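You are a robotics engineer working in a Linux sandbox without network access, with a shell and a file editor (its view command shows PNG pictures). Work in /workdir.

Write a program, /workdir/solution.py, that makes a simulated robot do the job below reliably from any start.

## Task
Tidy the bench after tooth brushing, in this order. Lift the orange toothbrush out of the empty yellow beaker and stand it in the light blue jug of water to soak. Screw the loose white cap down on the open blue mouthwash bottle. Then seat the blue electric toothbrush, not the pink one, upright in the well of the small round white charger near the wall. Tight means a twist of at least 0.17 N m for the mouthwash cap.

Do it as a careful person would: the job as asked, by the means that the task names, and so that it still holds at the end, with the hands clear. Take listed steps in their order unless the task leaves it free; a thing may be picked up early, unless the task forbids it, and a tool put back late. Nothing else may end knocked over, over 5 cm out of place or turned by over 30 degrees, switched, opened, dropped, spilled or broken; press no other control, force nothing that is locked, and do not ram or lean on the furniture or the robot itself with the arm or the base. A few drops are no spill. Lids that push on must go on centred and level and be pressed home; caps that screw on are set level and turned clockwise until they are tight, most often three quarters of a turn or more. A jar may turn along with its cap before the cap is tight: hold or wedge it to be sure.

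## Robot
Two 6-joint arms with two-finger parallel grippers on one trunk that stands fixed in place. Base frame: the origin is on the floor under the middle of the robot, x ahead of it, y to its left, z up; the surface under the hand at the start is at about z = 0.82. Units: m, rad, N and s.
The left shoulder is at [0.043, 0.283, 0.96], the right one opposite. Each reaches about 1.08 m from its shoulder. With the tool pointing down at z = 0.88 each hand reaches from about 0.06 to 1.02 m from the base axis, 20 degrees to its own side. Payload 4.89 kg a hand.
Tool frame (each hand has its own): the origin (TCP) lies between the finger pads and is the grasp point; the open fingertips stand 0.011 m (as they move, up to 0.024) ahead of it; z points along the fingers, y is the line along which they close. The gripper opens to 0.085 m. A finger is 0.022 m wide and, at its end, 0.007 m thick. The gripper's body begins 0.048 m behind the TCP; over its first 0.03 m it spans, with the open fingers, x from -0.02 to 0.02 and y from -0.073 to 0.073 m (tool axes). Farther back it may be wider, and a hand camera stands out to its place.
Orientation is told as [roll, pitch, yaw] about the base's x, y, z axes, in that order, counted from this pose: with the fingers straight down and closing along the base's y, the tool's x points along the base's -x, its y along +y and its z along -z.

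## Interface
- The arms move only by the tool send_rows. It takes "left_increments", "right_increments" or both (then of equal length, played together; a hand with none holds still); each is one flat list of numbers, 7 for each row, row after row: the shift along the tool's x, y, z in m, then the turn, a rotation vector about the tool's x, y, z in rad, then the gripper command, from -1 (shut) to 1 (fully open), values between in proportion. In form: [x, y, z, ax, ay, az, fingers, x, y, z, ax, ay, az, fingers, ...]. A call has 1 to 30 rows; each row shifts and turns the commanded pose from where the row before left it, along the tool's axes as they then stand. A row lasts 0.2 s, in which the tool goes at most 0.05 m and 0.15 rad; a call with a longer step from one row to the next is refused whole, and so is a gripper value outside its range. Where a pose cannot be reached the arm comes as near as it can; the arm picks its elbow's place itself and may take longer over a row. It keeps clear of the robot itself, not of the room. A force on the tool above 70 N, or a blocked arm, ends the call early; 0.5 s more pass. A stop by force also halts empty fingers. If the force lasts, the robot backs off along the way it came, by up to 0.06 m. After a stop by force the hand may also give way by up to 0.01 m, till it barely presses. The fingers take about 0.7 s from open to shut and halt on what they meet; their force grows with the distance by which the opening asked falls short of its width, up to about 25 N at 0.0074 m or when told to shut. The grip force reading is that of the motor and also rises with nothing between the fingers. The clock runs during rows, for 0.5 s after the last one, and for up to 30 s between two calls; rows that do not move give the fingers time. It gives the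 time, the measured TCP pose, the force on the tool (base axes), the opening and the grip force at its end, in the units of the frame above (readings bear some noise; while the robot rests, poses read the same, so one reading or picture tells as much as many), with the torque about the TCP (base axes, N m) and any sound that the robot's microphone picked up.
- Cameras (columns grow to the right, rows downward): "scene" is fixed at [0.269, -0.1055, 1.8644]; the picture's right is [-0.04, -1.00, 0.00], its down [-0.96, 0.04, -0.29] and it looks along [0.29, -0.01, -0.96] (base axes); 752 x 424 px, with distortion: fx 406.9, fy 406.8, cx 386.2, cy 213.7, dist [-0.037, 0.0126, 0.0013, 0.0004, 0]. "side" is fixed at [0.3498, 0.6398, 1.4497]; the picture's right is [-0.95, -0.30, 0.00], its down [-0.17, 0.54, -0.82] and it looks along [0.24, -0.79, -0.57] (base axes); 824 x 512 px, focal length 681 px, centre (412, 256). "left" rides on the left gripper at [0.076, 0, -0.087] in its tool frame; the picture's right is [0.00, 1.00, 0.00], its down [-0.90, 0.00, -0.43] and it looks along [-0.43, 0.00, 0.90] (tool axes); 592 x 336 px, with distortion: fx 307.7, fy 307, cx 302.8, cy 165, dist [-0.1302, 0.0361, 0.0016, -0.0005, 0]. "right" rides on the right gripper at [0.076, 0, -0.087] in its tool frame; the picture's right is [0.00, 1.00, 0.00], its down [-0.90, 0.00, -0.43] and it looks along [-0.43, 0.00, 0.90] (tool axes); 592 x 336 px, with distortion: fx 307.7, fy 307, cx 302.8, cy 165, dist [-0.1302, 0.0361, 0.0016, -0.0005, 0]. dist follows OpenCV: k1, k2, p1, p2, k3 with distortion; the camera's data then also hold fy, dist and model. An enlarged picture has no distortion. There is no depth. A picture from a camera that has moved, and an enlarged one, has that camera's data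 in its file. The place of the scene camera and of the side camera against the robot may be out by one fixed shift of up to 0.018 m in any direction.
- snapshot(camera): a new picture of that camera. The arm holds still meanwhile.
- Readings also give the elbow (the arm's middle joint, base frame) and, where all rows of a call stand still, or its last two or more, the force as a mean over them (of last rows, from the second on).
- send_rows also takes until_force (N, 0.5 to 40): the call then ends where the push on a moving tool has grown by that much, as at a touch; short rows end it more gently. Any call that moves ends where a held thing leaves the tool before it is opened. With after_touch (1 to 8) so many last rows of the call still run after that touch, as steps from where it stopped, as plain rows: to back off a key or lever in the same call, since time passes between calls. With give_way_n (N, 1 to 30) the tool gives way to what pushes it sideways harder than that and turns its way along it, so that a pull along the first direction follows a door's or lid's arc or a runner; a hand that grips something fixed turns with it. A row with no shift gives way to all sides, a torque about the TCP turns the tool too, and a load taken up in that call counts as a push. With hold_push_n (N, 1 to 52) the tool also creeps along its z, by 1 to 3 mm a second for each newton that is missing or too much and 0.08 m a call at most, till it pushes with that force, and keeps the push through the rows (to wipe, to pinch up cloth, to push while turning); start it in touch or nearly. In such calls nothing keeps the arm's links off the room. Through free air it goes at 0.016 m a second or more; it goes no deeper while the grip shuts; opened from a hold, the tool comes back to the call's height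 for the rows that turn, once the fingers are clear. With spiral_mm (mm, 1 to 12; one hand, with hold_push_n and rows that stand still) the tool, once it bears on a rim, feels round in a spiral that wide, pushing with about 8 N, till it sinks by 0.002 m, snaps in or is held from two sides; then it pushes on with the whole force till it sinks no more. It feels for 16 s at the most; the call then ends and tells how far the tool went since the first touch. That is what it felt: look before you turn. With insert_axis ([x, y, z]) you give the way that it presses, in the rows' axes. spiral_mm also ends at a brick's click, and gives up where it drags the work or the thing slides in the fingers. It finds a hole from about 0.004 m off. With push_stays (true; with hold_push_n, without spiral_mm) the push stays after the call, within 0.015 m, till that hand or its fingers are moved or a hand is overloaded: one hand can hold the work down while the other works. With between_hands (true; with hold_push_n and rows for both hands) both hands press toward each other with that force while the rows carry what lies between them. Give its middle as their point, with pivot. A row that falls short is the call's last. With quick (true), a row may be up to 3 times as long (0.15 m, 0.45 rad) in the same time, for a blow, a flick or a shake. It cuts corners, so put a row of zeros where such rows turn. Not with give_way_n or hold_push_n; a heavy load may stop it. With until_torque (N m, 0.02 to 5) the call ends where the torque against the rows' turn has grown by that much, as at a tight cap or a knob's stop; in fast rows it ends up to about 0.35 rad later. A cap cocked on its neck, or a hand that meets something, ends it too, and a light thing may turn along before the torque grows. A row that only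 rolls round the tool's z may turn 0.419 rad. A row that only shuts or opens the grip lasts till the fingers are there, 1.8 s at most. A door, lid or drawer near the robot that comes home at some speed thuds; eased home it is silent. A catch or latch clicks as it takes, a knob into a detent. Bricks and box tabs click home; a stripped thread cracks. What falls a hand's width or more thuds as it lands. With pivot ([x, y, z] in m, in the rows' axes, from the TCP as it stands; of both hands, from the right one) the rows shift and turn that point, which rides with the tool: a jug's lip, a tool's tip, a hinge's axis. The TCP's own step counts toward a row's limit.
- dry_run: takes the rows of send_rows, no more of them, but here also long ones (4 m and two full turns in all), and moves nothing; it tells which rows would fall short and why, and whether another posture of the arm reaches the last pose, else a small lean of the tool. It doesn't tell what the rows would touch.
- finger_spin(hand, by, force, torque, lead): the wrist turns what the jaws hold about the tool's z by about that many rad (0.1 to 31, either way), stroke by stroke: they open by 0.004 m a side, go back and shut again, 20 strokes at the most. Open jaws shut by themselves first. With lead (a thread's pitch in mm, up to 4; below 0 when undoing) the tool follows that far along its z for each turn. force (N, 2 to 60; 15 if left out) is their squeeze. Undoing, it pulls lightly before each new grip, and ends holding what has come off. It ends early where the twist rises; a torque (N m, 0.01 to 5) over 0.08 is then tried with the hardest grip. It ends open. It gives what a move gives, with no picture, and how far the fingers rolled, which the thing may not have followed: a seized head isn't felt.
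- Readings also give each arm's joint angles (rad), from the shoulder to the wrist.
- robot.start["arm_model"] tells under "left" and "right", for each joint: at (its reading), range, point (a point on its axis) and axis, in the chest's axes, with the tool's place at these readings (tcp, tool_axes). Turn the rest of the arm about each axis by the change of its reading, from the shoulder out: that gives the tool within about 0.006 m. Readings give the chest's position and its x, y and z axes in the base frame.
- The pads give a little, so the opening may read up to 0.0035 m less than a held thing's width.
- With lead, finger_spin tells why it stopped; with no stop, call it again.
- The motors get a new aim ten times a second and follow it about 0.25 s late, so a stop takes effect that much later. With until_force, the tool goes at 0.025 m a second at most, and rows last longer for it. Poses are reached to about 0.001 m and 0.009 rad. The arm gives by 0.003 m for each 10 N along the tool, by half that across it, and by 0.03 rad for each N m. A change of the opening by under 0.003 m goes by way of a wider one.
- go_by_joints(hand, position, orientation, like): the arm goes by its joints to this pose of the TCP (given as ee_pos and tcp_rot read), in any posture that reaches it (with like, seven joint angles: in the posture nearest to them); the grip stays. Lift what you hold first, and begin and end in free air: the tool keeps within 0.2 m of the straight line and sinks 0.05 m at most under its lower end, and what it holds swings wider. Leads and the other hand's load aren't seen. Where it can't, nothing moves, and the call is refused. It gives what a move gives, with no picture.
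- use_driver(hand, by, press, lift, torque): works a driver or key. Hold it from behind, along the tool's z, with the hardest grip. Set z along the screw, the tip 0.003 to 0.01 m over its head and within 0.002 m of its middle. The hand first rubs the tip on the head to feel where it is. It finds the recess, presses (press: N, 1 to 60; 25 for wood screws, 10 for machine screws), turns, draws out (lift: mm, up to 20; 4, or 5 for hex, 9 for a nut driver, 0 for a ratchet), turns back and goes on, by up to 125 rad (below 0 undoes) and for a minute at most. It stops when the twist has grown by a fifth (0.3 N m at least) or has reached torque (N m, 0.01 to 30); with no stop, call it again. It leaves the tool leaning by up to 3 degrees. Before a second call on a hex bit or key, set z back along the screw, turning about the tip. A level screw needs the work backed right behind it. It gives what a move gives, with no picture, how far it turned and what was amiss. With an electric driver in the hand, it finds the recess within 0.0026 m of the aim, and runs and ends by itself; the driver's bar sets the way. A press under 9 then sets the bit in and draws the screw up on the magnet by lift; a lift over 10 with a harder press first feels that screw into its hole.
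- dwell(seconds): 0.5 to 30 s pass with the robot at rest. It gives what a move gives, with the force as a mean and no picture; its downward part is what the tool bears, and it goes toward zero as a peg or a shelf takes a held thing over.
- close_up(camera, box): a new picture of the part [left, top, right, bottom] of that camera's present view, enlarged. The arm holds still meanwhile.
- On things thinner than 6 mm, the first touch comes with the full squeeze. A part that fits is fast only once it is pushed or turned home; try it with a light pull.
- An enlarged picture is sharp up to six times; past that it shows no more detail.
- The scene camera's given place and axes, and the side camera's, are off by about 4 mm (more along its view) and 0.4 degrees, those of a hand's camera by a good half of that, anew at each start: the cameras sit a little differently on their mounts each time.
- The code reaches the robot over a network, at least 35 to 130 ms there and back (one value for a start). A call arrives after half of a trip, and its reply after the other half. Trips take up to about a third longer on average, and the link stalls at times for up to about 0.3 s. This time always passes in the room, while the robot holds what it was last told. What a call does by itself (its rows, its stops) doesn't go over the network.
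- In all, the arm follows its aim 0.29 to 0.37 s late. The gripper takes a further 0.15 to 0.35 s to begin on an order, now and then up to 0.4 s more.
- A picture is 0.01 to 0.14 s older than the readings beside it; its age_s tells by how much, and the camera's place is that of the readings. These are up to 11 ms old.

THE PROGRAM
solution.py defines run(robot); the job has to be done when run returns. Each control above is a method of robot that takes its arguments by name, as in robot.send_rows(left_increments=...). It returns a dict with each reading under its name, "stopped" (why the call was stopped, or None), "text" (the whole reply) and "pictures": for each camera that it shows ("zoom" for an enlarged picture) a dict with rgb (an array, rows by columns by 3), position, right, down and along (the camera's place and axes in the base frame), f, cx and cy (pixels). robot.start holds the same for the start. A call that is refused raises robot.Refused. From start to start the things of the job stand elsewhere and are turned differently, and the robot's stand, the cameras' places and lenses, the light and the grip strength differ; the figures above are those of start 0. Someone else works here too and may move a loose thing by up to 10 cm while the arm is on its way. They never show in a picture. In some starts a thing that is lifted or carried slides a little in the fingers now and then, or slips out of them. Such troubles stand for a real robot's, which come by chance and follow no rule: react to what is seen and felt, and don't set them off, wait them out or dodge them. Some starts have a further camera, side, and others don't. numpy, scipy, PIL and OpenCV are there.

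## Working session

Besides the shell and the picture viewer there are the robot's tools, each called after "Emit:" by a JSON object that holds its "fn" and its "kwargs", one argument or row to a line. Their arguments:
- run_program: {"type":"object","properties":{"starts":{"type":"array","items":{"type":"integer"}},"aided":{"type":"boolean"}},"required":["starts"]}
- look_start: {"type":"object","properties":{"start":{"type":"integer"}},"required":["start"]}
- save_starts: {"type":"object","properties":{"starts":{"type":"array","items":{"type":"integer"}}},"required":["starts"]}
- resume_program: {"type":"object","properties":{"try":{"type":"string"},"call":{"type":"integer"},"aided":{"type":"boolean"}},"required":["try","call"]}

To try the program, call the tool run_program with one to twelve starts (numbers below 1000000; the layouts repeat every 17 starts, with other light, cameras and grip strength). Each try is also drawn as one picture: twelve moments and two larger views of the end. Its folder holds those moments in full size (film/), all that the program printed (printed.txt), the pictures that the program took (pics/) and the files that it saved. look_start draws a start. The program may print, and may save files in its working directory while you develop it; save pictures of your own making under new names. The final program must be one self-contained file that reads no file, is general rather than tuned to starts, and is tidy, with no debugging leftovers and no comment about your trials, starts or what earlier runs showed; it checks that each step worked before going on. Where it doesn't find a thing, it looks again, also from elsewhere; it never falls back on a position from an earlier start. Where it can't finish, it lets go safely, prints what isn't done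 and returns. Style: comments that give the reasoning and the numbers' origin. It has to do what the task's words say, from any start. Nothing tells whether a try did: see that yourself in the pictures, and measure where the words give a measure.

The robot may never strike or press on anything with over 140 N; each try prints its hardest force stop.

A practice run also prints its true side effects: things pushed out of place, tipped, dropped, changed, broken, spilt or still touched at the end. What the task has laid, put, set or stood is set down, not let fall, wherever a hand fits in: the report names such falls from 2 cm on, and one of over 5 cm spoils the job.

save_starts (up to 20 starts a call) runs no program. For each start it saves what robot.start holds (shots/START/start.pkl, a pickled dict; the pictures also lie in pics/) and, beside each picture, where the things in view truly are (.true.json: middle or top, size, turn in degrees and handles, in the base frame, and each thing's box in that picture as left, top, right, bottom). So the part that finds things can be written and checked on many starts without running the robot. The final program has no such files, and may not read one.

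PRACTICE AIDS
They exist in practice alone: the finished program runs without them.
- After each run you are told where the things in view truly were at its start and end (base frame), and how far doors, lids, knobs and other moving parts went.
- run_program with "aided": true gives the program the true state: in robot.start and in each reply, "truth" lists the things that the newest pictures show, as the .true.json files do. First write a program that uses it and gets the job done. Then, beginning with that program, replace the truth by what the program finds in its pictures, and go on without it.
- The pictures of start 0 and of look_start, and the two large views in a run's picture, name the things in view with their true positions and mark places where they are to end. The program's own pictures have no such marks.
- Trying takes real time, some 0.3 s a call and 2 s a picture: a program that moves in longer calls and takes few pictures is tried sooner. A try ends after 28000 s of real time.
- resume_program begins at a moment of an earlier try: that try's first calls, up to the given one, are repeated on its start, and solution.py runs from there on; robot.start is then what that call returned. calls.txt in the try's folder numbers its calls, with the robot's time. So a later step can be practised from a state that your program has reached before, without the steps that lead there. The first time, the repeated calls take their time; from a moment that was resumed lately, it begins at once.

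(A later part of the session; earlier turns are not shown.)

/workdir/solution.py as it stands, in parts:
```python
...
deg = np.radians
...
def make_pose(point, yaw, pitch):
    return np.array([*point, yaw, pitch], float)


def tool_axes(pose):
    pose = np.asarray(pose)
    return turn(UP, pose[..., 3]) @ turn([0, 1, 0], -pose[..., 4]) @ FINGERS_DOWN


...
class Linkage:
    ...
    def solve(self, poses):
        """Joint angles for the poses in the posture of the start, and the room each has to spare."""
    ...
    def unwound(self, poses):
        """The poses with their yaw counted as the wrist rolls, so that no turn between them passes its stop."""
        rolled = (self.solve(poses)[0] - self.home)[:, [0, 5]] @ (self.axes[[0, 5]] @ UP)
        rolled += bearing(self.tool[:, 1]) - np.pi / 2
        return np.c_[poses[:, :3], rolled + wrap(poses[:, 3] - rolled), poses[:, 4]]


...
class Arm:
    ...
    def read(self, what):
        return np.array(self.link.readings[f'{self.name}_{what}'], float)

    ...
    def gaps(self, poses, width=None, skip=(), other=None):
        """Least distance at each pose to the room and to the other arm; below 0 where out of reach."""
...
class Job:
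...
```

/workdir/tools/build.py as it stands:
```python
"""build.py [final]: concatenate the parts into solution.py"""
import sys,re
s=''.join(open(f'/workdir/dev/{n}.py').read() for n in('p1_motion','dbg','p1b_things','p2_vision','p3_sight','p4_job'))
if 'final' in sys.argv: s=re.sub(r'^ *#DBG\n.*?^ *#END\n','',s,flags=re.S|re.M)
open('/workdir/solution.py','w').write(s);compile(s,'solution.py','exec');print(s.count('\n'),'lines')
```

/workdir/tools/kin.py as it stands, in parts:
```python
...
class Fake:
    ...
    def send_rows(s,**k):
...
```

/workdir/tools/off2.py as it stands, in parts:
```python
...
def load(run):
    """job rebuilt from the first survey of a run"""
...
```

Emit:
{"fn": "run_program", "kwargs": {
  "starts": [9,0,7,15],
  "aided": true
}}

```text
start 9: the program ran to its end; ended at 748 s after 382 calls; force stops 0; side effects: none; picture: runs/012_start9/film.png
truly, at the start (base frame, m): toothbrush middle [0.5, -0.072, 0.918], turned -90.0 degrees; jug top [0.477, -0.501, 0.824], turned -43.0 degrees; mouthwash bottle middle [0.46, 0.249, 0.874], turned 67.0 degrees; electric toothbrush middle [0.77, 0.2, 0.941], turned -90.0 degrees; toothbrush charger well top [0.925, 0.175, 0.834], turned -90.0 degrees; mouthwash cap middle [0.655, 0.22, 0.982], turned -90.0 degrees; mouthwash bottle middle [0.655, 0.22, 0.904], turned -90.0 degrees; hand soap pump middle [0.654, 0.1, 0.975], slid to -0.0 (shut 0.0, open 0.012); beaker middle [0.5, -0.07, 0.865], turned -90.0 degrees; toothbrush key middle [0.753, 0.2, 0.92], slid to -0.0 (shut 0.0, open 0.003); hand soap bottle middle [0.665, 0.1, 0.886], turned -90.0 degrees; nail polish cap middle [0.65, -0.05, 0.858], turned -90.0 degrees; electric toothbrush middle [0.77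, 0.135, 0.941], turned -90.0 degrees; mouthwash cap middle [0.47, 0.08, 0.829], turned -90.0 degrees; nail polish bottle middle [0.65, -0.05, 0.837], turned -90.0 degrees; folded glasses middle [0.65, 0.57, 0.841], turned -85.0 degrees
truly, at the end (base frame, m): toothbrush middle [0.5, -0.072, 0.918], turned -90.0 degrees; mouthwash bottle middle [0.46, 0.249, 0.874], turned 67.0 degrees; electric toothbrush middle [0.924, 0.174, 0.955], turned -15.0 degrees; toothbrush charger well top [0.925, 0.175, 0.834], turned -90.0 degrees; water jug middle [0.489, -0.512, 0.895], turned -43.0 degrees
truly, parts that move: hand soap pump slides from 0 (shut) to 12 (open) mm: -0 at the start, -0 to -0 on the way, -0 at the end; toothbrush key slides from 0 (shut) to 3 (open) mm: -0 at the start, -0 to -0 on the way, -0 at the end; sun cream flip lid turns from 0 (shut) to 150 (open) degrees: -0 at the start, -0 to -0 on the way, -0 at the end; hand cream flip lid turns from 0 (shut) to 150 (open) degrees: -0 at the start, -0 to -0 on the way, -0 at the end; nail lamp key slides from 0 (shut) to 3 (open) mm: -0 at the start, -0 to -0 on the way, -0 at the end; makeup mirror head turns from 0 (shut) to 35 (open) degrees: -0 at the start, -0 to -0 on the way, -0 at the end; wax warmer dial turns from 0 (shut) to 180 (open) degrees: 0 at the start, 0 to 0 on the way, 0 at the end; straightener arm turns from -9 (shut) to 0 (open) degrees: -9 at the start, -9 to -9 on the way, -9 at the end
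, 2)
   right travel to [ 0.35 -0.6   1.2 ] [0. 0.] gaps [0.04] t 630.9
  short by -0.011454536911607027 [ 0.5 -0.1 -0.7] 0.0269
   right travel to [0.809 0.058 1.078] [45. 18.] gaps [0.04, 0.025] t 651.4
     fit charger [0.9251 0.1752 0.0176] on 83 of 90
  stays charger [0.9251 0.1752 0.8627] [0.9252 0.1745 0.8627] ([0.925, 0.175, 0.834], -90.0, None)
   right travel to [0.843 0.034 1.074] [60. 42.] gaps [0.025] t 657.4
     mid_plane [-0.1  -0.07  0.52  0.55]
     mid_plane [-0.06 -0.14  0.72  0.77]
     fit_rod rank 2 of 2 miss 0.0
  held electric toothbrush foot moved [ 0.0063 -0.1091 -0.0011] turned 0.0 mid [0.9245 0.1748 1.0183] ([0.927, 0.175, 1.028], -15.0, 1)
   right travel to [ 0.35 -0.6   1.2 ] [0. 0.] gaps [0.04] t 660.1
  short by -0.01165438656040474 [-0.4  0.2 -0.3] 0.0269
   right travel to [0.809 0.058 1.078] [45. 18.] gaps [0.04, 0.025] t 680.7
     fit charger [0.9253 0.1753 0.0176] on 84 of 90
  stays charger [0.9253 0.1753 0.8627] [0.9252 0.1745 0.8627] ([0.925, 0.175, 0.834], -90.0, None)
   right travel to [0.844 0.032 1.075] [60. 42.] gaps [0.022] t 686.8
     mid_plane [-0.81 -0.75  0.52  0.55]
     mid_plane [-0.28 -0.38  0.72  0.77]
     fit_rod rank 2 of 2 miss 0.0
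  held electric toothbrush foot moved [-0.1532 -0.814  -0.0075] turned 0.0 mid [0.9249 0.1722 1.019 ] ([0.927, 0.173, 1.028], -15.0, 1)
   right travel to [ 0.35 -0.6   1.2 ] [0. 0.] gaps [0.04] t 689.5
  short by -0.011659054798875967 [-0.8  0.7 -1.4] 0.0269
   right travel to [0.809 0.058 1.078] [45. 18.] gaps [0.04, 0.025] t 710.2
     fit charger [0.9252 0.175  0.0176] on 84 of 90
  stays charger [0.9252 0.175  0.8627] [0.9252 0.1745 0.8627] ([0.925, 0.175, 0.834], -90.0, None)
   right travel to [0.843 0.034 1.075] [60. 42.] gaps [0.026] t 716.5
     mid_plane [-0.25 -0.24  0.52  0.55]
     mid_plane [-0.22 -0.64  0.72  0.76]
     fit_rod rank 2 of 2 miss 0.0
  held electric toothbrush foot moved [ 0.0776 -0.3014 -0.0021] turned 0.2 mid [0.9249 0.1749 1.019 ] ([0.927, 0.175, 1.028], -14.0, 1)
   right travel to [ 0.35 -0.6   1.2 ] [0. 0.] gaps [0.04] t 719.3
   stopped: stopped in row 8 (left hand): the force on the tool changed by as much as was asked; the commanded pose now lies on the row's line, as far along as th
  short by -0.011052981548177243 [ 0.  -0.5 -0.4] 0.0269
  end ([0.924, 0.174, 0.955], -15.0, 0) ([0.925, 0.175, 0.834], -90.0, None)
DONE dock_brush 742.4 162.847954782
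   left travel to [0.35 0.6  1.2 ] [0. 0.] gaps [0.023, 0.031, 0.04] t 742.4

start 0: the program ran to its end; ended at 166 s after 92 calls; force stops 0; side effects: bench brush is still touched; picture: runs/012_start0/film.png
truly, at the start (base frame, m): toothbrush middle [0.45, -0.072, 0.918], turned -90.0 degrees; mouthwash bottle middle [0.536, 0.096, 0.874], turned -167.0 degrees; electric toothbrush middle [0.72, 0.2, 0.941], turned -90.0 degrees; toothbrush charger well top [0.823, 0.167, 0.834], turned -73.0 degrees; mouthwash cap middle [0.605, 0.22, 0.982], turned -90.0 degrees; hand soap pump middle [0.604, 0.1, 0.975], slid to -0.0 (shut 0.0, open 0.012); mouthwash bottle middle [0.605, 0.22, 0.904], turned -90.0 degrees; toothbrush key middle [0.703, 0.2, 0.92], slid to -0.0 (shut 0.0, open 0.003); toothbrush key middle [0.703, 0.135, 0.92], slid to -0.0 (shut 0.0, open 0.003); hand soap bottle middle [0.615, 0.1, 0.886], turned -90.0 degrees; lipstick cap middle [0.59, -0.42, 0.871], turned -90.0 degrees; wax pot middle [0.64, -0.222, 0.864], turned -110.0 degrees; electric toothbrush middle [0.72, 0.135, 0.941], turned -90.0 degrees; makeup mirror head middle [0.878, -0.37, 1.03], turned to -0.0 degrees (shut 0.0, open 35.0); makeup sponge middle [0.605, -0.35, 0.834]; face cream lid middle [0.73, -0.37, 0.866], turned -90.0 degrees
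truly, at the end (base frame, m): toothbrush middle [0.449, -0.074, 0.976], turned -90.0 degrees; mouthwash bottle middle [0.536, 0.096, 0.874], turned -167.0 degrees; electric toothbrush middle [0.72, 0.2, 0.941], turned -90.0 degrees; toothbrush charger well top [0.823, 0.167, 0.834], turned -73.0 degrees; beaker middle [0.45, -0.07, 0.865], turned -90.0 degrees; mouthwash cap middle [0.42, 0.08, 0.829], turned -90.0 degrees; hand soap pump middle [0.604, 0.1, 0.975], slid to -0.0 (shut 0.0, open 0.012); nail polish cap middle [0.6, -0.05, 0.858], turned -90.0 degrees; nail polish bottle middle [0.6, -0.05, 0.837], turned -90.0 degrees; hand soap bottle middle [0.615, 0.1, 0.886], turned -90.0 degrees; mouthwash cap middle [0.605, 0.22, 0.982], turned -90.0 degrees; gel nail tip middle [0.69, 0.005, 0.849], turned -90.0 degrees; gel nail tip middle [0.69, -0.014, 0.849], turned -90.0 degrees; gel nail tip middle [0.69, 0.024, 0.849], turned -90.0 degrees; gel nail tip middle [0.69, -0.033, 0.849], turned -90.0 degrees; gel nail tip middle [0.69, 0.043, 0.849], turned -90.0 degrees
truly, parts that move: hand soap pump slides from 0 (shut) to 12 (open) mm: -0 at the start, -0 to -0 on the way, -0 at the end; toothbrush key slides from 0 (shut) to 3 (open) mm: -0 at the start, -0 to -0 on the way, -0 at the end; makeup mirror head turns from 0 (shut) to 35 (open) degrees: -0 at the start, -0 to -0 on the way, -0 at the end; wax warmer dial turns from 0 (shut) to 180 (open) degrees: 0 at the start, 0 to 0 on the way, 0 at the end; sprung arm of the tongs turns from 0 (shut) to 12 (open) degrees: 12 at the start, 12 to 12 on the way, 12 at the end; nail lamp key slides from 0 (shut) to 3 (open) mm: -0 at the start, -0 to -0 on the way, -0 at the end; straightener arm turns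 from -9 (shut) to 0 (open) degrees: -9 at the start, -9 to -9 on the way, -9 at the end; mirror light key slides from 0 (shut) to 3 (open) mm: -0 at the start, -0 to -0 on the way, -0 at the end
 0.874], -167.0, 0)
  survey cap [([0.419, 0.08, 0.838], 0.93)] ([0.42, 0.08, 0.829], -90.0, 0)
  survey charger [([0.822, 0.168, 0.86], 0.92), ([1.015, -0.346, 0.86], 0.64), ([1.013, -0.391, 0.86], 0.62)] ([0.823, 0.167, 0.834], -73.0, None)
   rod orange toothbrush 559 [[0.4491, 0.0161, 0.9186], [0.4506, -0.1054, 0.908]] len 0.122 std [0.0288 0.0211 0.0027] skew 0.044
  survey orange toothbrush [([0.45, -0.045, 0.913], None)] ([0.45, -0.072, 0.918], -90.0, 0)
   rod electric toothbrush 1236 [[0.7174, 0.2003, 0.9783], [0.7208, 0.2007, 0.8199]] len 0.158 std [0.0416 0.0078 0.0059] skew 0.004
  survey electric toothbrush [([0.719, 0.201, 0.899], None)] ([0.72, 0.2, 0.941], -90.0, 0)
  wall 1.0445399449714499
   left travel to [0.35 0.6  1.2 ] [0. 0.] gaps [0.04] t 80.8
   right travel to [ 0.449 -0.41   1.159] [  0. -22.] gaps [0.04] t 114.0
     fit jug [ 0.4326 -0.412   0.0522] on 88 of 89
   right travel to [ 0.419 -0.42   1.16 ] [ 30. -12.] gaps [0.04] t 116.3
     fit jug [ 0.4327 -0.4121  0.0522] on 88 of 89
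  disc jug right [ 0.4326 -0.412   0.9703] miss 0.07 ([0.433, -0.412, 0.824], -67.0, None)
   right travel to [ 0.368 -0.092  1.076] [30. 18.] gaps [0.04] t 118.7
   right travel to [0.402 0.037 1.076] [-60.  18.] gaps [0.04] t 122.0
   right travel to [ 0.545 -0.045  1.076] [-180.   18.] gaps [0.04] t 125.7
   rod orange toothbrush 224 [[0.4525, 0.0153, 0.9111], [0.4493, -0.1393, 0.9108]] len 0.155 std [0.0432 0.0036 0.002 ] skew 0.035
     mid_plane [-0.32  1.23  0.82  1.  ]
     mid_plane [-0.99  1.99  0.75  1.  ]
     mid_plane [-0.08  2.62  0.8   1.  ]
     fit_rod rank 2 of 3 miss 0.4
     mid_plane [-0.05 -0.15  0.84  1.  ]
     mid_plane [-0.39  0.1   0.75  1.  ]
     mid_plane [0.08 0.11 0.81 1.  ]
     fit_rod rank 2 of 3 miss 0.2
  rod orange toothbrush [ 0.45   -0.1635  0.9112  0.45   -0.0725  0.9118  0.4499  0.0185  0.9124] ([0.45, -0.072, 0.918], -90.0, 0)
    grip [ 90. -45.] 0.011 stand 0.04
    grip [ 90. -35.] 0.011 stand 0.04
    grip [ 90. -25.] 0.012 stand 0.04
    grip [ 90. -15.] 0.013 stand 0.04
   right travel to [0.45  0.041 0.961] [ 90. -45.] gaps [0.04, 0.031] t 134.3
     mid_plane [0.09 0.05 0.7  0.95]
  stays orange toothbrush [0.0001 0.    ] [ 0.    -0.002 -0.   ] ([0.45, -0.072, 0.918], -90.0, 0)
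   left travel to [ 0.29  -0.018  1.072] [-15.  42.] gaps None t 151.3
   left travel to [ 0.583 -0.024  1.104] [-165.   30.] gaps [0.04, 0.018, 0.022] t 151.3
TROUBLE soak_brush the left arm did not arrive: it fell short

start 7: the program ran to its end; ended at 164 s after 89 calls; force stops 0; side effects: bench brush is still touched; picture: runs/012_start7/film.png
truly, at the start (base frame, m): toothbrush middle [0.5, -0.072, 0.918], turned -90.0 degrees; mouthwash bottle middle [0.574, 0.277, 0.874], turned 30.0 degrees; electric toothbrush middle [0.77, 0.2, 0.941], turned -90.0 degrees; toothbrush charger well top [1.026, 0.136, 0.834], turned 101.0 degrees; mouthwash cap middle [0.655, 0.22, 0.982], turned -90.0 degrees; hand soap pump middle [0.654, 0.1, 0.975], slid to -0.0 (shut 0.0, open 0.012); beaker middle [0.5, -0.07, 0.865], turned -90.0 degrees; mouthwash bottle middle [0.655, 0.22, 0.904], turned -90.0 degrees; nail polish cap middle [0.65, -0.05, 0.858], turned -90.0 degrees; wax pot middle [0.69, -0.222, 0.864], turned -110.0 degrees; toothbrush key middle [0.753, 0.2, 0.92], slid to -0.0 (shut 0.0, open 0.003); nail polish bottle middle [0.65, -0.05, 0.837], turned -90.0 degrees; hand soap bottle middle [0.665, 0.1, 0.886], turned -90.0 degrees; toothbrush key middle [0.753, 0.135, 0.92], slid to -0.0 (shut 0.0, open 0.003); mouthwash cap middle [0.47, 0.08, 0.829], turned -90.0 degrees; makeup sponge middle [0.655, -0.35, 0.834]
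truly, at the end (base frame, m): toothbrush middle [0.5, -0.072, 0.978], turned -90.0 degrees; jug top [0.481, -0.46, 0.824], turned 149.0 degrees; mouthwash bottle middle [0.574, 0.277, 0.874], turned 30.0 degrees; electric toothbrush middle [0.77, 0.2, 0.941], turned -90.0 degrees; toothbrush charger well top [1.026, 0.136, 0.834], turned 101.0 degrees; beaker middle [0.5, -0.07, 0.865], turned -90.0 degrees; mouthwash cap middle [0.47, 0.08, 0.829], turned -90.0 degrees; hand soap pump middle [0.654, 0.1, 0.975], slid to -0.0 (shut 0.0, open 0.012); nail polish cap middle [0.65, -0.05, 0.858], turned -90.0 degrees; nail polish bottle middle [0.65, -0.05, 0.837], turned -90.0 degrees; hand soap bottle middle [0.665, 0.1, 0.886], turned -90.0 degrees; mouthwash cap middle [0.655, 0.22, 0.982], turned -90.0 degrees; gel nail tip middle [0.74, 0.005, 0.849], turned -90.0 degrees; gel nail tip middle [0.74, -0.014, 0.849], turned -90.0 degrees; gel nail tip middle [0.74, 0.024, 0.849], turned -90.0 degrees; gel nail tip middle [0.74, -0.033, 0.849], turned -90.0 degrees
truly, parts that move: hand soap pump slides from 0 (shut) to 12 (open) mm: -0 at the start, -0 to -0 on the way, -0 at the end; toothbrush key slides from 0 (shut) to 3 (open) mm: -0 at the start, -0 to -0 on the way, -0 at the end; sun cream flip lid turns from 0 (shut) to 150 (open) degrees: -0 at the start, -0 to -0 on the way, -0 at the end; hand cream flip lid turns from 0 (shut) to 150 (open) degrees: -0 at the start, -0 to -0 on the way, -0 at the end; baby oil flip cap turns from 0 (shut) to 150 (open) degrees: -0 at the start, -0 to -0 on the way, -0 at the end; nail lamp key slides from 0 (shut) to 3 (open) mm: -0 at the start, -0 to -0 on the way, -0 at the end; makeup mirror head turns from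 0 (shut) to 35 (open) degrees: -0 at the start, -0 to -0 on the way, -0 at the end; wax warmer dial turns from 0 (shut) to 180 (open) degrees: 0 at the start, 0 to 0 on the way, 0 at the end
30.0, 0)
  survey cap [([0.47, 0.08, 0.838], 0.94), ([0.88, -0.342, 0.838], 0.5)] ([0.47, 0.08, 0.829], -90.0, 0)
  survey charger [([1.027, 0.136, 0.86], 0.71), ([1.061, -0.391, 0.86], 0.59)] ([1.026, 0.136, 0.834], 101.0, None)
   rod orange toothbrush 765 [[0.4863, -0.1168, 0.938], [0.5022, 0.0161, 0.9107]] len 0.137 std [0.0332 0.0282 0.0028] skew -0.041
  survey orange toothbrush [([0.494, -0.05, 0.924], None)] ([0.5, -0.072, 0.918], -90.0, 0)
   rod electric toothbrush 1282 [[0.7679, 0.1983, 0.9762], [0.7704, 0.1999, 0.8199]] len 0.156 std [0.0419 0.0087 0.0057] skew 0.002
  survey electric toothbrush [([0.769, 0.199, 0.898], None)] ([0.77, 0.2, 0.941], -90.0, 0)
  wall 1.1041501365144084
   left travel to [0.35 0.6  1.2 ] [0. 0.] gaps [0.04] t 84.5
   right travel to [ 0.495 -0.459  1.159] [  0. -22.] gaps [0.04] t 117.6
     fit jug [ 0.4809 -0.4602  0.0522] on 88 of 89
   right travel to [ 0.468 -0.468  1.16 ] [ 30. -12.] gaps [0.04] t 120.1
     fit jug [ 0.4806 -0.4606  0.0523] on 85 of 89
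  disc jug right [ 0.4812 -0.4602  0.9672] miss 0.04 ([0.481, -0.46, 0.824], 149.0, None)
   right travel to [ 0.412 -0.098  1.087] [30. 18.] gaps [0.04] t 122.4
   right travel to [0.447 0.032 1.087] [-60.  18.] gaps [0.04] t 125.8
   right travel to [ 0.589 -0.05   1.087] [-180.   18.] gaps [0.04] t 129.6
   rod orange toothbrush 269 [[0.5006, 0.0157, 0.913], [0.4993, -0.1343, 0.9121]] len 0.15 std [0.0419 0.0037 0.0024] skew 0.043
     mid_plane [-0.04  0.16  0.84  1.  ]
     mid_plane [-0.44  1.63  0.73  1.  ]
     mid_plane [-0.25  1.07  0.82  1.  ]
     fit_rod rank 2 of 3 miss 0.6
     mid_plane [-0.03 -0.24  0.84  1.  ]
     mid_plane [-0.07  0.27  0.75  1.  ]
     mid_plane [-0.1  -0.16  0.83  1.  ]
     fit_rod rank 2 of 3 miss 0.3
  rod orange toothbrush [ 0.4997 -0.1638  0.9118  0.4996 -0.0728  0.9125  0.4995  0.0182  0.9133] ([0.5, -0.072, 0.918], -90.0, 0)
    grip [ 90. -45.] 0.01 stand 0.04
    grip [ 90. -35.] 0.01 stand 0.04
    grip [ 90. -25.] 0.01 stand 0.04
    grip [ 90. -15.] 0.011 stand 0.04
   right travel to [0.499 0.041 0.962] [ 90. -45.] gaps [0.04, 0.031] t 138.1
     mid_plane [ 0.08 -0.04  0.69  0.95]
  stays orange toothbrush [ 0.0001 -0.    ] [ 0.    -0.002 -0.   ] ([0.5, -0.072, 0.918], -90.0, 0)
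   left travel to [ 0.341 -0.018  1.073] [-15.  42.] gaps None t 152.2
   left travel to [0.62  0.009 1.105] [-150.   30.] gaps [0.04, 0.027, 0.013, 0.021, 0.031] t 152.2
TROUBLE soak_brush the left arm did not arrive: it fell short

start 15: the program ran to its end; ended at 167 s after 91 calls; force stops 0; side effects: bench brush is still touched; picture: runs/012_start15/film.png
truly, at the start (base frame, m): toothbrush middle [0.5, -0.072, 0.918], turned -90.0 degrees; mouthwash bottle middle [0.531, 0.423, 0.874], turned 110.0 degrees; electric toothbrush middle [0.77, 0.2, 0.941], turned -90.0 degrees; toothbrush charger well top [0.909, 0.179, 0.834], turned 124.0 degrees; beaker middle [0.5, -0.07, 0.865], turned -90.0 degrees; nail polish cap middle [0.65, -0.05, 0.858], turned -90.0 degrees; mouthwash cap middle [0.655, 0.22, 0.982], turned -90.0 degrees; hand soap pump middle [0.654, 0.1, 0.975], slid to -0.0 (shut 0.0, open 0.012); nail polish bottle middle [0.65, -0.05, 0.837], turned -90.0 degrees; wax pot middle [0.69, -0.222, 0.864], turned -110.0 degrees; gel nail tip middle [0.74, -0.033, 0.849], turned -90.0 degrees; gel nail tip middle [0.74, -0.014, 0.849], turned -90.0 degrees; hand soap bottle middle [0.665, 0.1, 0.886], turned -90.0 degrees; mouthwash bottle middle [0.655, 0.22, 0.904], turned -90.0 degrees; gel nail tip middle [0.74, 0.005, 0.849], turned -90.0 degrees; mouthwash cap middle [0.47, 0.08, 0.829], turned -90.0 degrees
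truly, at the end (base frame, m): toothbrush middle [0.5, -0.071, 0.978], turned -90.0 degrees; jug top [0.45, -0.452, 0.824], turned -19.0 degrees; mouthwash bottle middle [0.531, 0.423, 0.874], turned 110.0 degrees; electric toothbrush middle [0.77, 0.2, 0.941], turned -90.0 degrees; toothbrush charger well top [0.909, 0.179, 0.834], turned 124.0 degrees; beaker middle [0.5, -0.07, 0.865], turned -90.0 degrees; mouthwash cap middle [0.47, 0.08, 0.829], turned -90.0 degrees; hand soap pump middle [0.654, 0.1, 0.975], slid to -0.0 (shut 0.0, open 0.012); nail polish cap middle [0.65, -0.05, 0.858], turned -90.0 degrees; nail polish bottle middle [0.65, -0.05, 0.837], turned -90.0 degrees; hand soap bottle middle [0.665, 0.1, 0.886], turned -90.0 degrees; mouthwash cap middle [0.655, 0.22, 0.982], turned -90.0 degrees; gel nail tip middle [0.74, 0.005, 0.849], turned -90.0 degrees; gel nail tip middle [0.74, -0.014, 0.849], turned -90.0 degrees; gel nail tip middle [0.74, 0.024, 0.849], turned -90.0 degrees; gel nail tip middle [0.74, -0.033, 0.849], turned -90.0 degrees
truly, parts that move: hand soap pump slides from 0 (shut) to 12 (open) mm: -0 at the start, -0 to -0 on the way, -0 at the end; toothbrush key slides from 0 (shut) to 3 (open) mm: -0 at the start, -0 to -0 on the way, -0 at the end; sun cream flip lid turns from 0 (shut) to 150 (open) degrees: -0 at the start, -0 to -0 on the way, -0 at the end; hand cream flip lid turns from 0 (shut) to 150 (open) degrees: -0 at the start, -0 to -0 on the way, -0 at the end; baby oil flip cap turns from 0 (shut) to 150 (open) degrees: -0 at the start, -0 to -0 on the way, -0 at the end; nail lamp key slides from 0 (shut) to 3 (open) mm: -0 at the start, -0 to -0 on the way, -0 at the end; makeup mirror head turns from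 0 (shut) to 35 (open) degrees: -0 at the start, -0 to -0 on the way, -0 at the end; wax warmer dial turns from 0 (shut) to 180 (open) degrees: 0 at the start, 0 to 0 on the way, 0 at the end
)] ([0.531, 0.423, 0.874], 110.0, 0)
  survey cap [([0.469, 0.08, 0.838], 0.92), ([0.644, 0.531, 0.838], 0.54)] ([0.47, 0.08, 0.829], -90.0, 0)
  survey charger [([0.908, 0.18, 0.86], 0.92), ([1.059, -0.391, 0.86], 0.58)] ([0.909, 0.179, 0.834], 124.0, None)
   rod orange toothbrush 783 [[0.4799, -0.1087, 0.9513], [0.5057, 0.0131, 0.9026]] len 0.134 std [0.0323 0.0281 0.003 ] skew -0.04
  survey orange toothbrush [([0.493, -0.048, 0.927], None)] ([0.5, -0.072, 0.918], -90.0, 0)
   rod electric toothbrush 1409 [[0.7675, 0.1985, 0.9801], [0.7703, 0.2, 0.8199]] len 0.16 std [0.0416 0.0089 0.0059] skew -0.005
  survey electric toothbrush [([0.769, 0.199, 0.9], None)] ([0.77, 0.2, 0.941], -90.0, 0)
  wall 1.098006793672376
   left travel to [0.35 0.6  1.2 ] [0. 0.] gaps [0.04] t 84.5
   right travel to [ 0.466 -0.451  1.159] [  0. -22.] gaps [0.04] t 117.7
     fit jug [ 0.4505 -0.4523  0.0522] on 89 of 89
   right travel to [ 0.437 -0.46   1.16 ] [ 30. -12.] gaps [0.04] t 119.9
     fit jug [ 0.4503 -0.4517  0.0522] on 87 of 88
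  disc jug right [ 0.4502 -0.4521  0.9712] miss 0.3 ([0.45, -0.452, 0.824], -19.0, None)
   right travel to [ 0.411 -0.095  1.09 ] [30. 18.] gaps [0.04] t 122.3
   right travel to [0.445 0.034 1.09 ] [-60.  18.] gaps [0.04] t 125.8
   right travel to [ 0.588 -0.048  1.09 ] [-180.   18.] gaps [0.04] t 129.7
   rod orange toothbrush 255 [[0.501, 0.0182, 0.9135], [0.4995, -0.1378, 0.9126]] len 0.156 std [0.0422 0.0037 0.0024] skew 0.042
     mid_plane [-0.23 -0.01  0.84  1.  ]
     mid_plane [-0.34  1.42  0.74  1.  ]
     mid_plane [0.24 1.64 0.81 1.  ]
     fit_rod rank 2 of 3 miss 0.5
     mid_plane [-0.13 -0.21  0.85  1.  ]
     mid_plane [0.05 0.24 0.75 1.  ]
     mid_plane [-0.05 -0.16  0.81  1.  ]
     fit_rod rank 2 of 3 miss 0.2
  rod orange toothbrush [ 0.4996 -0.1633  0.9128  0.4996 -0.0723  0.9136  0.4996  0.0187  0.9144] ([0.5, -0.072, 0.918], -90.0, 0)
    grip [ 90. -45.] 0.013 stand 0.04
    grip [ 90. -35.] 0.013 stand 0.04
    grip [ 90. -25.] 0.013 stand 0.04
    grip [ 90. -15.] 0.014 stand 0.04
   right travel to [0.5   0.041 0.963] [ 90. -45.] gaps [0.04, 0.031] t 138.4
     mid_plane [-0.33 -0.39  0.71  0.94]
  stays orange toothbrush [-0.0003 -0.0004] [0. 0. 0.] ([0.5, -0.072, 0.918], -90.0, 0)
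   left travel to [ 0.342 -0.017  1.073] [-15.  42.] gaps None t 156.1
   left travel to [0.641 0.022 1.073] [-150.   42.] gaps [0.04, 0.026, 0.026, 0.029] t 156.1
TROUBLE soak_brush the left arm did not arrive: it fell short
```

```bash
cd /workdir && cat > tools/pr.sh <<'EOF'
#!/bin/bash
# pr.sh RUN [WIDTH]: the debug text without the survey
f=/workdir/runs/$1/dbg.txt; [ -f $f ] || f=/workdir/runs/$1/printed.txt
grep -v -E 'travel to \[ ?0\.(371|667) .* 1\.|travel to \[ 0.35 -0.6|travel to \[0.35 0.6|^  File|^    [~^a-z].*[~^]$|mid_plane|fit_rod|     fit |   rod .* len|calibrate' $f | cut -c1-${2:-200}
EOF
tools/pr.sh 012_start9 | grep -v survey | head -70; tail -5 runs/012_start0/calls.txt | cut -c1-600
```

```text
   right travel to [ 0.47  -0.345  1.181] [ 70. -11.] gaps [0.04] t 31.4
   right travel to [ 0.47  -0.205  1.181] [-70. -11.] gaps [0.04] t 34.5
   left travel to [0.47  0.345 1.181] [-70. -11.] gaps [0.04] t 76.3
   left travel to [0.47  0.205 1.181] [ 70. -11.] gaps [0.04] t 79.4
  wall 1.1152371095254372
   right travel to [ 0.49  -0.495  1.159] [  0. -22.] gaps [0.04] t 117.5
   right travel to [ 0.464 -0.508  1.16 ] [ 30. -12.] gaps [0.04] t 119.7
  disc jug right [ 0.4777 -0.5003  0.967 ] miss 0.03 ([0.477, -0.501, 0.824], -43.0, None)
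   right travel to [ 0.417 -0.057  1.085] [30. 18.] gaps [0.04] t 122.2
   right travel to [0.452 0.073 1.085] [-60.  18.] gaps [0.04] t 126.2
   right travel to [ 0.594 -0.009  1.085] [-180.   18.] gaps [0.04] t 130.2
  rod orange toothbrush [ 0.4992 -0.1641  0.9128  0.5005 -0.0731  0.913   0.5018  0.0178  0.9131] ([0.5, -0.072, 0.918], -90.0, 0)
TROUBLE soak_brush the orange toothbrush has been moved
   right travel to [ 0.47  -0.345  1.181] [ 70. -11.] gaps [0.04] t 177.0
   right travel to [ 0.47  -0.205  1.181] [-70. -11.] gaps [0.04] t 180.1
   left travel to [0.47  0.345 1.181] [-70. -11.] gaps [0.04] t 225.8
   left travel to [0.47  0.205 1.181] [ 70. -11.] gaps [0.04] t 228.9
  wall 1.100471659993002
   right travel to [ 0.489 -0.495  1.159] [  0. -22.] gaps [0.04] t 259.3
   right travel to [ 0.464 -0.508  1.16 ] [ 30. -12.] gaps [0.04] t 261.4
  disc jug right [ 0.4772 -0.5007  0.9699] miss 0.03 ([0.477, -0.501, 0.824], -43.0, None)
   right travel to [ 0.414 -0.059  1.089] [30. 18.] gaps [0.04] t 263.7
   right travel to [ 0.543 -0.093  1.089] [120.  18.] gaps [0.04] t 267.6
   right travel to [0.543 0.071 1.089] [-120.   18.] gaps [0.04] t 271.4
  rod orange toothbrush [ 0.5004 -0.1619  0.9116  0.5003 -0.0709  0.9122  0.5002  0.0201  0.9128] ([0.5, -0.072, 0.918], -90.0, 0)
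TROUBLE soak_brush the orange toothbrush has been moved
   right travel to [ 0.47  -0.345  1.181] [ 70. -11.] gaps [0.04] t 314.2
   right travel to [ 0.47  -0.205  1.181] [-70. -11.] gaps [0.04] t 317.3
   left travel to [0.47  0.345 1.181] [-70. -11.] gaps [0.04] t 361.2
   left travel to [0.47  0.205 1.181] [ 70. -11.] gaps [0.04] t 364.3
  wall 1.1008666616612506
   left travel to [0.456 0.233 1.041] [75. -1.] gaps [0.04] t 369.2
   left travel to [0.444 0.249 1.041] [ 0. -1.] gaps [0.04] t 399.0
  disc bottle left [0.4603 0.2488 0.9283] miss 0.1 ([0.46, 0.249, 0.874], 67.0, 0)
    plan left [0. 0.] [-135.   58. -135.   58.] bound 0.018 strokes 0.016 picks 0.021 gap 0.016
    plan left [0. 0.] [ 30. -70.  30. -70.] bound 0.018 strokes 0.021 picks 0.021 gap 0.018
  hold left [0.469  0.2538 0.87  ] [ 30. -70.] [0.469  0.2538 0.87  ] [ 30. -70.] first 59.99999999999999 time 0.3
   left travel to [0.518 0.282 0.891] [ 30. -70.] gaps [0.04, 0.033, 0.018] t 402.3
   right travel to [0.441 0.229 1.068] [45. -1.] gaps [0.04, 0.03] t 407.4
  stays bottle [0.4602 0.2493 0.9283] [0.4603 0.2488 0.9283] ([0.46, 0.249, 0.874], 67.0, 0)
   right travel to [0.444 0.249 1.041] [ 0. -1.] gaps [0.04, 0.033] t 424.1
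   right travel to [0.456 0.264 1.041] [-75.  -1.] gaps [0.033] t 430.3
  disc bottle right [0.4602 0.2486 0.9289] miss 0.11 ([0.46, 0.249, 0.874], 68.0, 0)
   right travel to [0.464 0.099 0.959] [-75.  -1.] gaps [0.033] t 433.8
   right travel to [0.45  0.08  0.959] [ 0. -1.] gaps [0.04] t 436.4
  disc cap right [0.4695 0.0804 0.8382] miss 0.18 ([0.47, 0.08, 0.829], -90.0, 0)
   right travel to [0.47  0.08  0.909] [75.  0.] gaps [0.037, 0.03] t 440.0
  stays cap [0.4697 0.0801 0.8382] [0.4695 0.0804 0.8382] ([0.47, 0.08, 0.829], -90.0, 0)
  cap taken ([0.469, 0.08, 0.829], -90.0, 0) [ 0.0003 -0.0003  0.0199] 0.0298 ([0.46, 0.249, 0.874], 68.0, 0)
  cap lifted ([0.469, 0.08, 0.86], -90.0, 0) [0.0005 0.0004 0.0196] 0.0298 ([0.46, 0.249, 0.874], 68.0, 0)
   right travel to [0.46  0.249 0.987] [60.  0.] gaps [0.024, 0.034, 0.023] t 452.4
  cap over ([0.461, 0.249, 0.949], -105.0, 0) [-0.0005 -0.      0.0202] 0.0298 ([0.46, 0.249, 0.874], 68.0, 0)
   stopped: stopped in row 13 (right hand): the force on the tool changed by as much as was asked; the commanded pose now lies on the row's line, as far along as 
   stopped: stopped in row 3 (right hand): it sank and bears again, or is held from two sides; the commanded pose is now the measured one
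  cap set ([0.46, 0.249, 0.926], -105.0, 0) [-0.0005 -0.0001  0.0194] 0.0298 ([0.46, 0.249, 0.874], 67.0, 0)
  touch -0.00019999999999997797 sank 0.011399999999999966 [ 0.4596  0.2487  0.9454  1.049  -0.002 ] stopped in row 3 (right hand): it sank and bears again, or is held from two sides; the commanded pos
  stroke 75.0 [0.4598 0.2488 0.9445] [-0.4 -1.6  6.2] 0.06 -0.04
  stroke 150.0 [0.4603 0.2486 0.9438] [-0.8 -0.4  3.3] 0.03 -0.02
  stroke 225.0 [0.4603 0.2485 0.9432] [-0.6 -0.7  5. ] 0.05 0.02
   stopped: stopped in row 6 (right hand): the torque grew by the amount asked; the commanded pose is now the measured one
  stroke 260.0 [0.4589 0.2481 0.9418] [0.6 0.  0.5] -0.26 0.31
   twist -0.25 0.21
   twist -0.23 0.22
   right travel to [0.443 0.239 1.053] [30. -1.] gaps [0.035] t 509.4
   right travel to [0.464 0.229 1.053] [105.  -1.] gaps [0.035] t 511.5
  disc bottle right [0.4595 0.2489 0.9314] miss 0.23 ([0.46, 0.249, 0.874], 67.0, 0)
DONE cap_bottle 519.2 146.295129897
   left travel to [0.859 0.137 1.029] [30.  9.] gaps [0.018, 0.036, 0.036, 0.025] t 524.6
   left travel to [0.911 0.16  0.984] [-135.  -22.] gaps [0.027, 0.034, 0.04, 0.039, 0.034] t 532.1
  disc charger left [0.9252 0.1745 0.8627] miss 0.09 ([0.925, 0.175, 0.834], -90.0, None)
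88 151.4 s snapshot
89 163.0 s send_rows
90 166.0 s send_rows
91 166.1 s snapshot
92 166.2 s snapshot
```

```bash
cd /workdir && python3 - <<'EOF'
import pickle,numpy as np
log=pickle.load(open('runs/012_start0/log.pkl','rb'))
np.set_printoptions(precision=3,suppress=True)
for e in log[-4:]:
    if 'pose' in e: print(e['arm'],e['pose'][:3],np.degrees(e['pose'][3:]),e['by'])
EOF
python3 tools/build.py; cat >> solution.py <<'EOF'


def run(robot):
    import sys
    sys.stdout=open('dbg.txt','w')
    st=dict(robot.start)
    print([k for k in st])
    r=robot.send_rows(left_increments=[0,0,0,0,0,0,1])
    print(r['text'])
    if 'arm_model' not in st: robot.start.update(pickle.load(open('/workdir/shots/0/start.pkl','rb')))
    job=Job(robot);job.link.readings=r
    L,R=job.arms;R.asked=0
    goal=make_pose([0.583,-0.024,1.104],deg(-165),deg(30))
    print('model joints',L.linkage.solve(np.array([L.pose,goal])), L.linkage.limits,'gap',L.gaps(L.pose[None]))
    def rows(poses):
        point, axes, rows = L.read('ee_pos'), L.axes, []
        for pose in poses:
            new = tool_axes(pose)
            rows+=[*(pose[:3] - point) @ axes, *Rotation.from_matrix(axes.T @ new).as_rotvec(),1]
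            point, axes = pose[:3], new
        return [float(x) for x in rows]
    for g in (goal,L.berth):
        way=L.linkage.unwound(np.array([L.pose,g]))
        d=robot.dry_run(left_increments=rows(np.linspace(*way,8)[1:]))
        print({k:v for k,v in d.items() if k!='pictures'})
    sys.stdout.flush()
EOF
```

```text
right [0.45  0.041 0.962] [ 89.926 -44.462] ['soak_brush', 'stand_brush', 'pick_brush', 'rod_stays']
right [ 0.449 -0.001  0.979] [ 89.863 -44.576] ['run', 'soak_brush', 'stand_brush', 'held']
left [0.555 0.049 1.18 ] [-145.708   26.986] ['_run_module_as_main', '_run_code', '<module>', 'run']
right [ 0.45  -0.001  0.978] [ 89.863 -44.576] ['_run_module_as_main', '_run_code', '<module>', 'run']
1600 lines
```

Emit:
{"fn": "resume_program", "kwargs": {
  "try": "012_start0",
  "call": 90,
  "aided": true
}}

```text
start 0: the program ran to its end; ended at 166 s after 3 calls; force stops 0; side effects: bench brush is still touched; picture: runs/013_start0/film.png
truly, at the start (base frame, m): toothbrush middle [0.45, -0.072, 0.918], turned -90.0 degrees; mouthwash bottle middle [0.536, 0.096, 0.874], turned -167.0 degrees; electric toothbrush middle [0.72, 0.2, 0.941], turned -90.0 degrees; toothbrush charger well top [0.823, 0.167, 0.834], turned -73.0 degrees; mouthwash cap middle [0.605, 0.22, 0.982], turned -90.0 degrees; hand soap pump middle [0.604, 0.1, 0.975], slid to -0.0 (shut 0.0, open 0.012); mouthwash bottle middle [0.605, 0.22, 0.904], turned -90.0 degrees; toothbrush key middle [0.703, 0.2, 0.92], slid to -0.0 (shut 0.0, open 0.003); toothbrush key middle [0.703, 0.135, 0.92], slid to -0.0 (shut 0.0, open 0.003); hand soap bottle middle [0.615, 0.1, 0.886], turned -90.0 degrees; lipstick cap middle [0.59, -0.42, 0.871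], turned -90.0 degrees; wax pot middle [0.64, -0.222, 0.864], turned -110.0 degrees; electric toothbrush middle [0.72, 0.135, 0.941], turned -90.0 degrees; makeup mirror head middle [0.878, -0.37, 1.03], turned to -0.0 degrees (shut 0.0, open 35.0); makeup sponge middle [0.605, -0.35, 0.834]; face cream lid middle [0.73, -0.37, 0.866], turned -90.0 degrees
truly, at the end (base frame, m): toothbrush middle [0.449, -0.074, 0.976], turned -90.0 degrees; mouthwash bottle middle [0.536, 0.096, 0.874], turned -167.0 degrees; electric toothbrush middle [0.72, 0.2, 0.941], turned -90.0 degrees; toothbrush charger well top [0.823, 0.167, 0.834], turned -73.0 degrees; beaker middle [0.45, -0.07, 0.865], turned -90.0 degrees; mouthwash cap middle [0.42, 0.08, 0.829], turned -90.0 degrees; hand soap pump middle [0.604, 0.1, 0.975], slid to -0.0 (shut 0.0, open 0.012); nail polish cap middle [0.6, -0.05, 0.858], turned -90.0 degrees; nail polish bottle middle [0.6, -0.05, 0.837], turned -90.0 degrees; hand soap bottle middle [0.615, 0.1, 0.886], turned -90.0 degrees; mouthwash cap middle [0.605, 0.22, 0.982], turned -90.0 degrees; gel nail tip middle [0.69, 0.005, 0.849], turned -90.0 degrees; gel nail tip middle [0.69, -0.014, 0.849], turned -90.0 degrees; gel nail tip middle [0.69, 0.024, 0.849], turned -90.0 degrees; gel nail tip middle [0.69, -0.033, 0.849], turned -90.0 degrees; gel nail tip middle [0.69, 0.043, 0.849], turned -90.0 degrees
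truly, parts that move: hand soap pump slides from 0 (shut) to 12 (open) mm: -0 at the start, -0 to -0 on the way, -0 at the end; toothbrush key slides from 0 (shut) to 3 (open) mm: -0 at the start, -0 to -0 on the way, -0 at the end; makeup mirror head turns from 0 (shut) to 35 (open) degrees: -0 at the start, -0 to -0 on the way, -0 at the end; wax warmer dial turns from 0 (shut) to 180 (open) degrees: 0 at the start, 0 to 0 on the way, 0 at the end; sprung arm of the tongs turns from 0 (shut) to 12 (open) degrees: 12 at the start, 12 to 12 on the way, 12 at the end; nail lamp key slides from 0 (shut) to 3 (open) mm: -0 at the start, -0 to -0 on the way, -0 at the end; straightener arm turns from -9 (shut) to 0 (open) degrees: -9 at the start, -9 to -9 on the way, -9 at the end; steamer nozzle turns from 0 (shut) to 45 (open) degrees: -0 at the start, -0 to -0 on the way, -0 at the end
```

```bash
cd /workdir; cut -c1-1500 runs/013_start0/dbg.txt
```

```text
['stopped', 'text', 't', 'left_ee_pos', 'left_tcp_rot', 'left_ft_force', 'left_torque', 'left_width', 'left_grip_force', 'left_joint angles', 'left_elbow', 'left hand out of reach, approached as far as the arm can', 'right_ee_pos', 'right_tcp_rot', 'right_ft_force', 'right_torque', 'right_width', 'right_grip_force', 'right_joint angles', 'right_elbow', "left joints allow a turn about the tool's z of", 'chest position', 'chest axes', 'truth', 'pictures', 'arm_model']
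t: 165.9
left_ee_pos: [0.5552, 0.0489, 1.1801]
left_tcp_rot: [0.001, -0.468, -2.543]
left_ft_force: [-0.6, -0.3, 0.2]
left_mean force: [0.0, 0.24, 0.02]
left_torque: [0.0, -0.01, 0.02]
left_width: 0.0851
left_grip_force: 0.1
left_joint angles: [0.283, 0.407, 0.0, 0.967, 1.065, 1.215, -2.318]
left_elbow: [0.2192, 0.3656, 1.3495]
right_ee_pos: [0.4496, -0.0009, 0.978]
right_tcp_rot: [0.009, 0.775, 1.572]
right_ft_force: [0.8, -0.1, -0.9]
right_mean force: [-0.3, 0.17, -0.06]
right_torque: [0.0, -0.05, 0.0]
right_width: 0.0119
right_grip_force: 25.0
right_joint angles: [0.792, 0.585, 0.0, 1.26, 1.23, 2.079, -0.613]
right_elbow: [0.2186, -0.2494, 1.3155]
left joints allow a turn about the tool's z of: [0.524, 0.0]
chest position: [-0.0001, 0.0001, 0.9599]
chest axes: [[1.0, 0.0, 0.0], [0.0, 1.0, 0.0], [0.0, 0.0, 1.0]]
model joints (array([[ 0.2827,  0.409 ,  0.9644,  1.0625,  1.2151, -2.3161],
       [ 0.3959,  0.6973,  0.6951,  0.964 ,  1.2601, -2.552 ]]), array([0.088 , 0.0438])) [[-2.9671  2.9671]
 [-1.6581  1.9548]
 [ 0.0349  2.8623]
 [-1.1519  4.7648]
 [-2.9671  2.9671]
 [-3.0543  3.0543]] gap [0.032]
{'stopped': None, 'text': 'every row is in reach', 'every row is in reach': '', 'truth': [{'name': 'toothbrush', 'centre': [0.449, -0.074, 0.976], 'size': [0.182, 0.013, 0.015], 'yaw': -90.0, 'tilt': 2, 'foot_top_z': [0.965, 0.987]}, {'name': 'mouthwash bottle', 'centre': [0.536, 0.096, 0.874], 'size': [0.044, 0.044, 0.108], 'yaw': -167.0, 'tilt': 0, 'foot_top_z': [0.82, 0.928]}, {'name': 'electric toothbrush', 'centre': [0.72, 0.2, 0.941], 'size': [0.029, 0.029, 0.243], 'yaw': -90.0, 'tilt': 0, 'foot_top_z': [0.82, 1.063]}, {'name': 'toothbrush charger well', 'top': [0.823, 0.167, 0.834], 'size': [0.035, 0.035], 'yaw': -73.0}, {'name': 'beaker', 'centre': [0.45, -0.07, 0.865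], 'size': [0.068, 0.065, 0.09], 'yaw': -90.0, 'tilt': 0, 'foot_top_z': [0.82, 0.91]}, {'name': 'mouthwash cap', 'centre': [0.42, 0.08, 0.829], 'size': [0.03, 0.03, 0.018], 'yaw': -90.0, 'tilt': 0, 'foot_top_z': [0.82, 0.838]}, {'name': 'hand soap pump', 'centre': [0.604, 0.1, 0.975], 'handles': [[0.615, 0.1, 0.982]], 'moves': 'slides', 'axis': [0.0, 0.0, -1.0], 'now': -0.0, 'shut_open': [0.0, 0.012]}, {'name': 'nail polish cap', 'centre': [0.6, -0.05, 0.858], 'size': [0.015, 0.015, 0.06], 'yaw': -90.0, 'tilt': 0, 'foot_top_z': [0.828, 0.888]}, {'name': 'nail polish bottle', 'centre': [0.6, -0.05, 0.837], 'size': [0.029, 0.027, 0.035], 'yaw': -90.0, 'tilt': 0, 'foot_top_z': [0.82, 0.855]}, {'name': 'hand soap bottle', 'centre': [0.615, 0.1, 0.886], 'size': [0.064, 0.064, 0.132], 'yaw': -90.0, 'tilt': 0, '
{'stopped': None, 'text': 'left hand would fall short: row 2, 3, 4, 5, 6, 7 (row 2: the arm would meet the other arm; short by 0.088 m and 0.384 rad; another posture of the arm reaches the last pose)', 'left hand would fall short': 'row 2, 3, 4, 5, 6, 7 (row 2: the arm would meet the other arm; short by 0.088 m and 0.384 rad; another posture of the arm reaches the last pose)', 'truth': [{'name': 'toothbrush', 'centre': [0.449, -0.074, 0.976], 'size': [0.182, 0.013, 0.015], 'yaw': -90.0, 'tilt': 2, 'foot_top_z': [0.965, 0.987]}, {'name': 'mouthwash bottle', 'centre': [0.536, 0.096, 0.874], 'size': [0.044, 0.044, 0.108], 'yaw': -167.0, 'tilt': 0, 'foot_top_z': [0.82, 0.928]}, {'name': 'electric toothbrush', 'centre': [0.72, 0.2, 0.941], 'size': [0.029, 0.029, 0.243], 'yaw': -90.0, 'tilt': 0, 'foot_top_z': [0.82, 1.063]}, {'name': 'toothbrush charger well', 'top': [0.823, 0.167, 0.834], 'size': [0.035, 0.035], 'yaw': -73.0}, {'name': 'beaker', 'centre': [0.45, -0.07, 0.865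], 'size': [0.068, 0.065, 0.09], 'yaw': -90.0, 'tilt': 0, 'foot_top_z': [0.82, 0.91]}, {'name': 'mouthwash cap', 'centre': [0.42, 0.08, 0.829], 'size': [0.03, 0.03, 0.018], 'yaw': -90.0, 'tilt': 0, 'foot_top_z': [0.82, 0.838]}, {'name': 'hand soap pump', 'centre': [0.604, 0.1, 0.975], 'handles': [[0.615, 0.1, 0.982]], 'moves': 'slides', 'axis': [0.0, 0.0, -1.0], 'now': -0.0, 'shut_open': [0.0, 0.012]}, {'name': 'nail polish cap', 'centre': [0.6, -0.05, 0.858], 'size': [0.015, 0.015, 0.06], 'yaw': -90.0, 'tilt':
```

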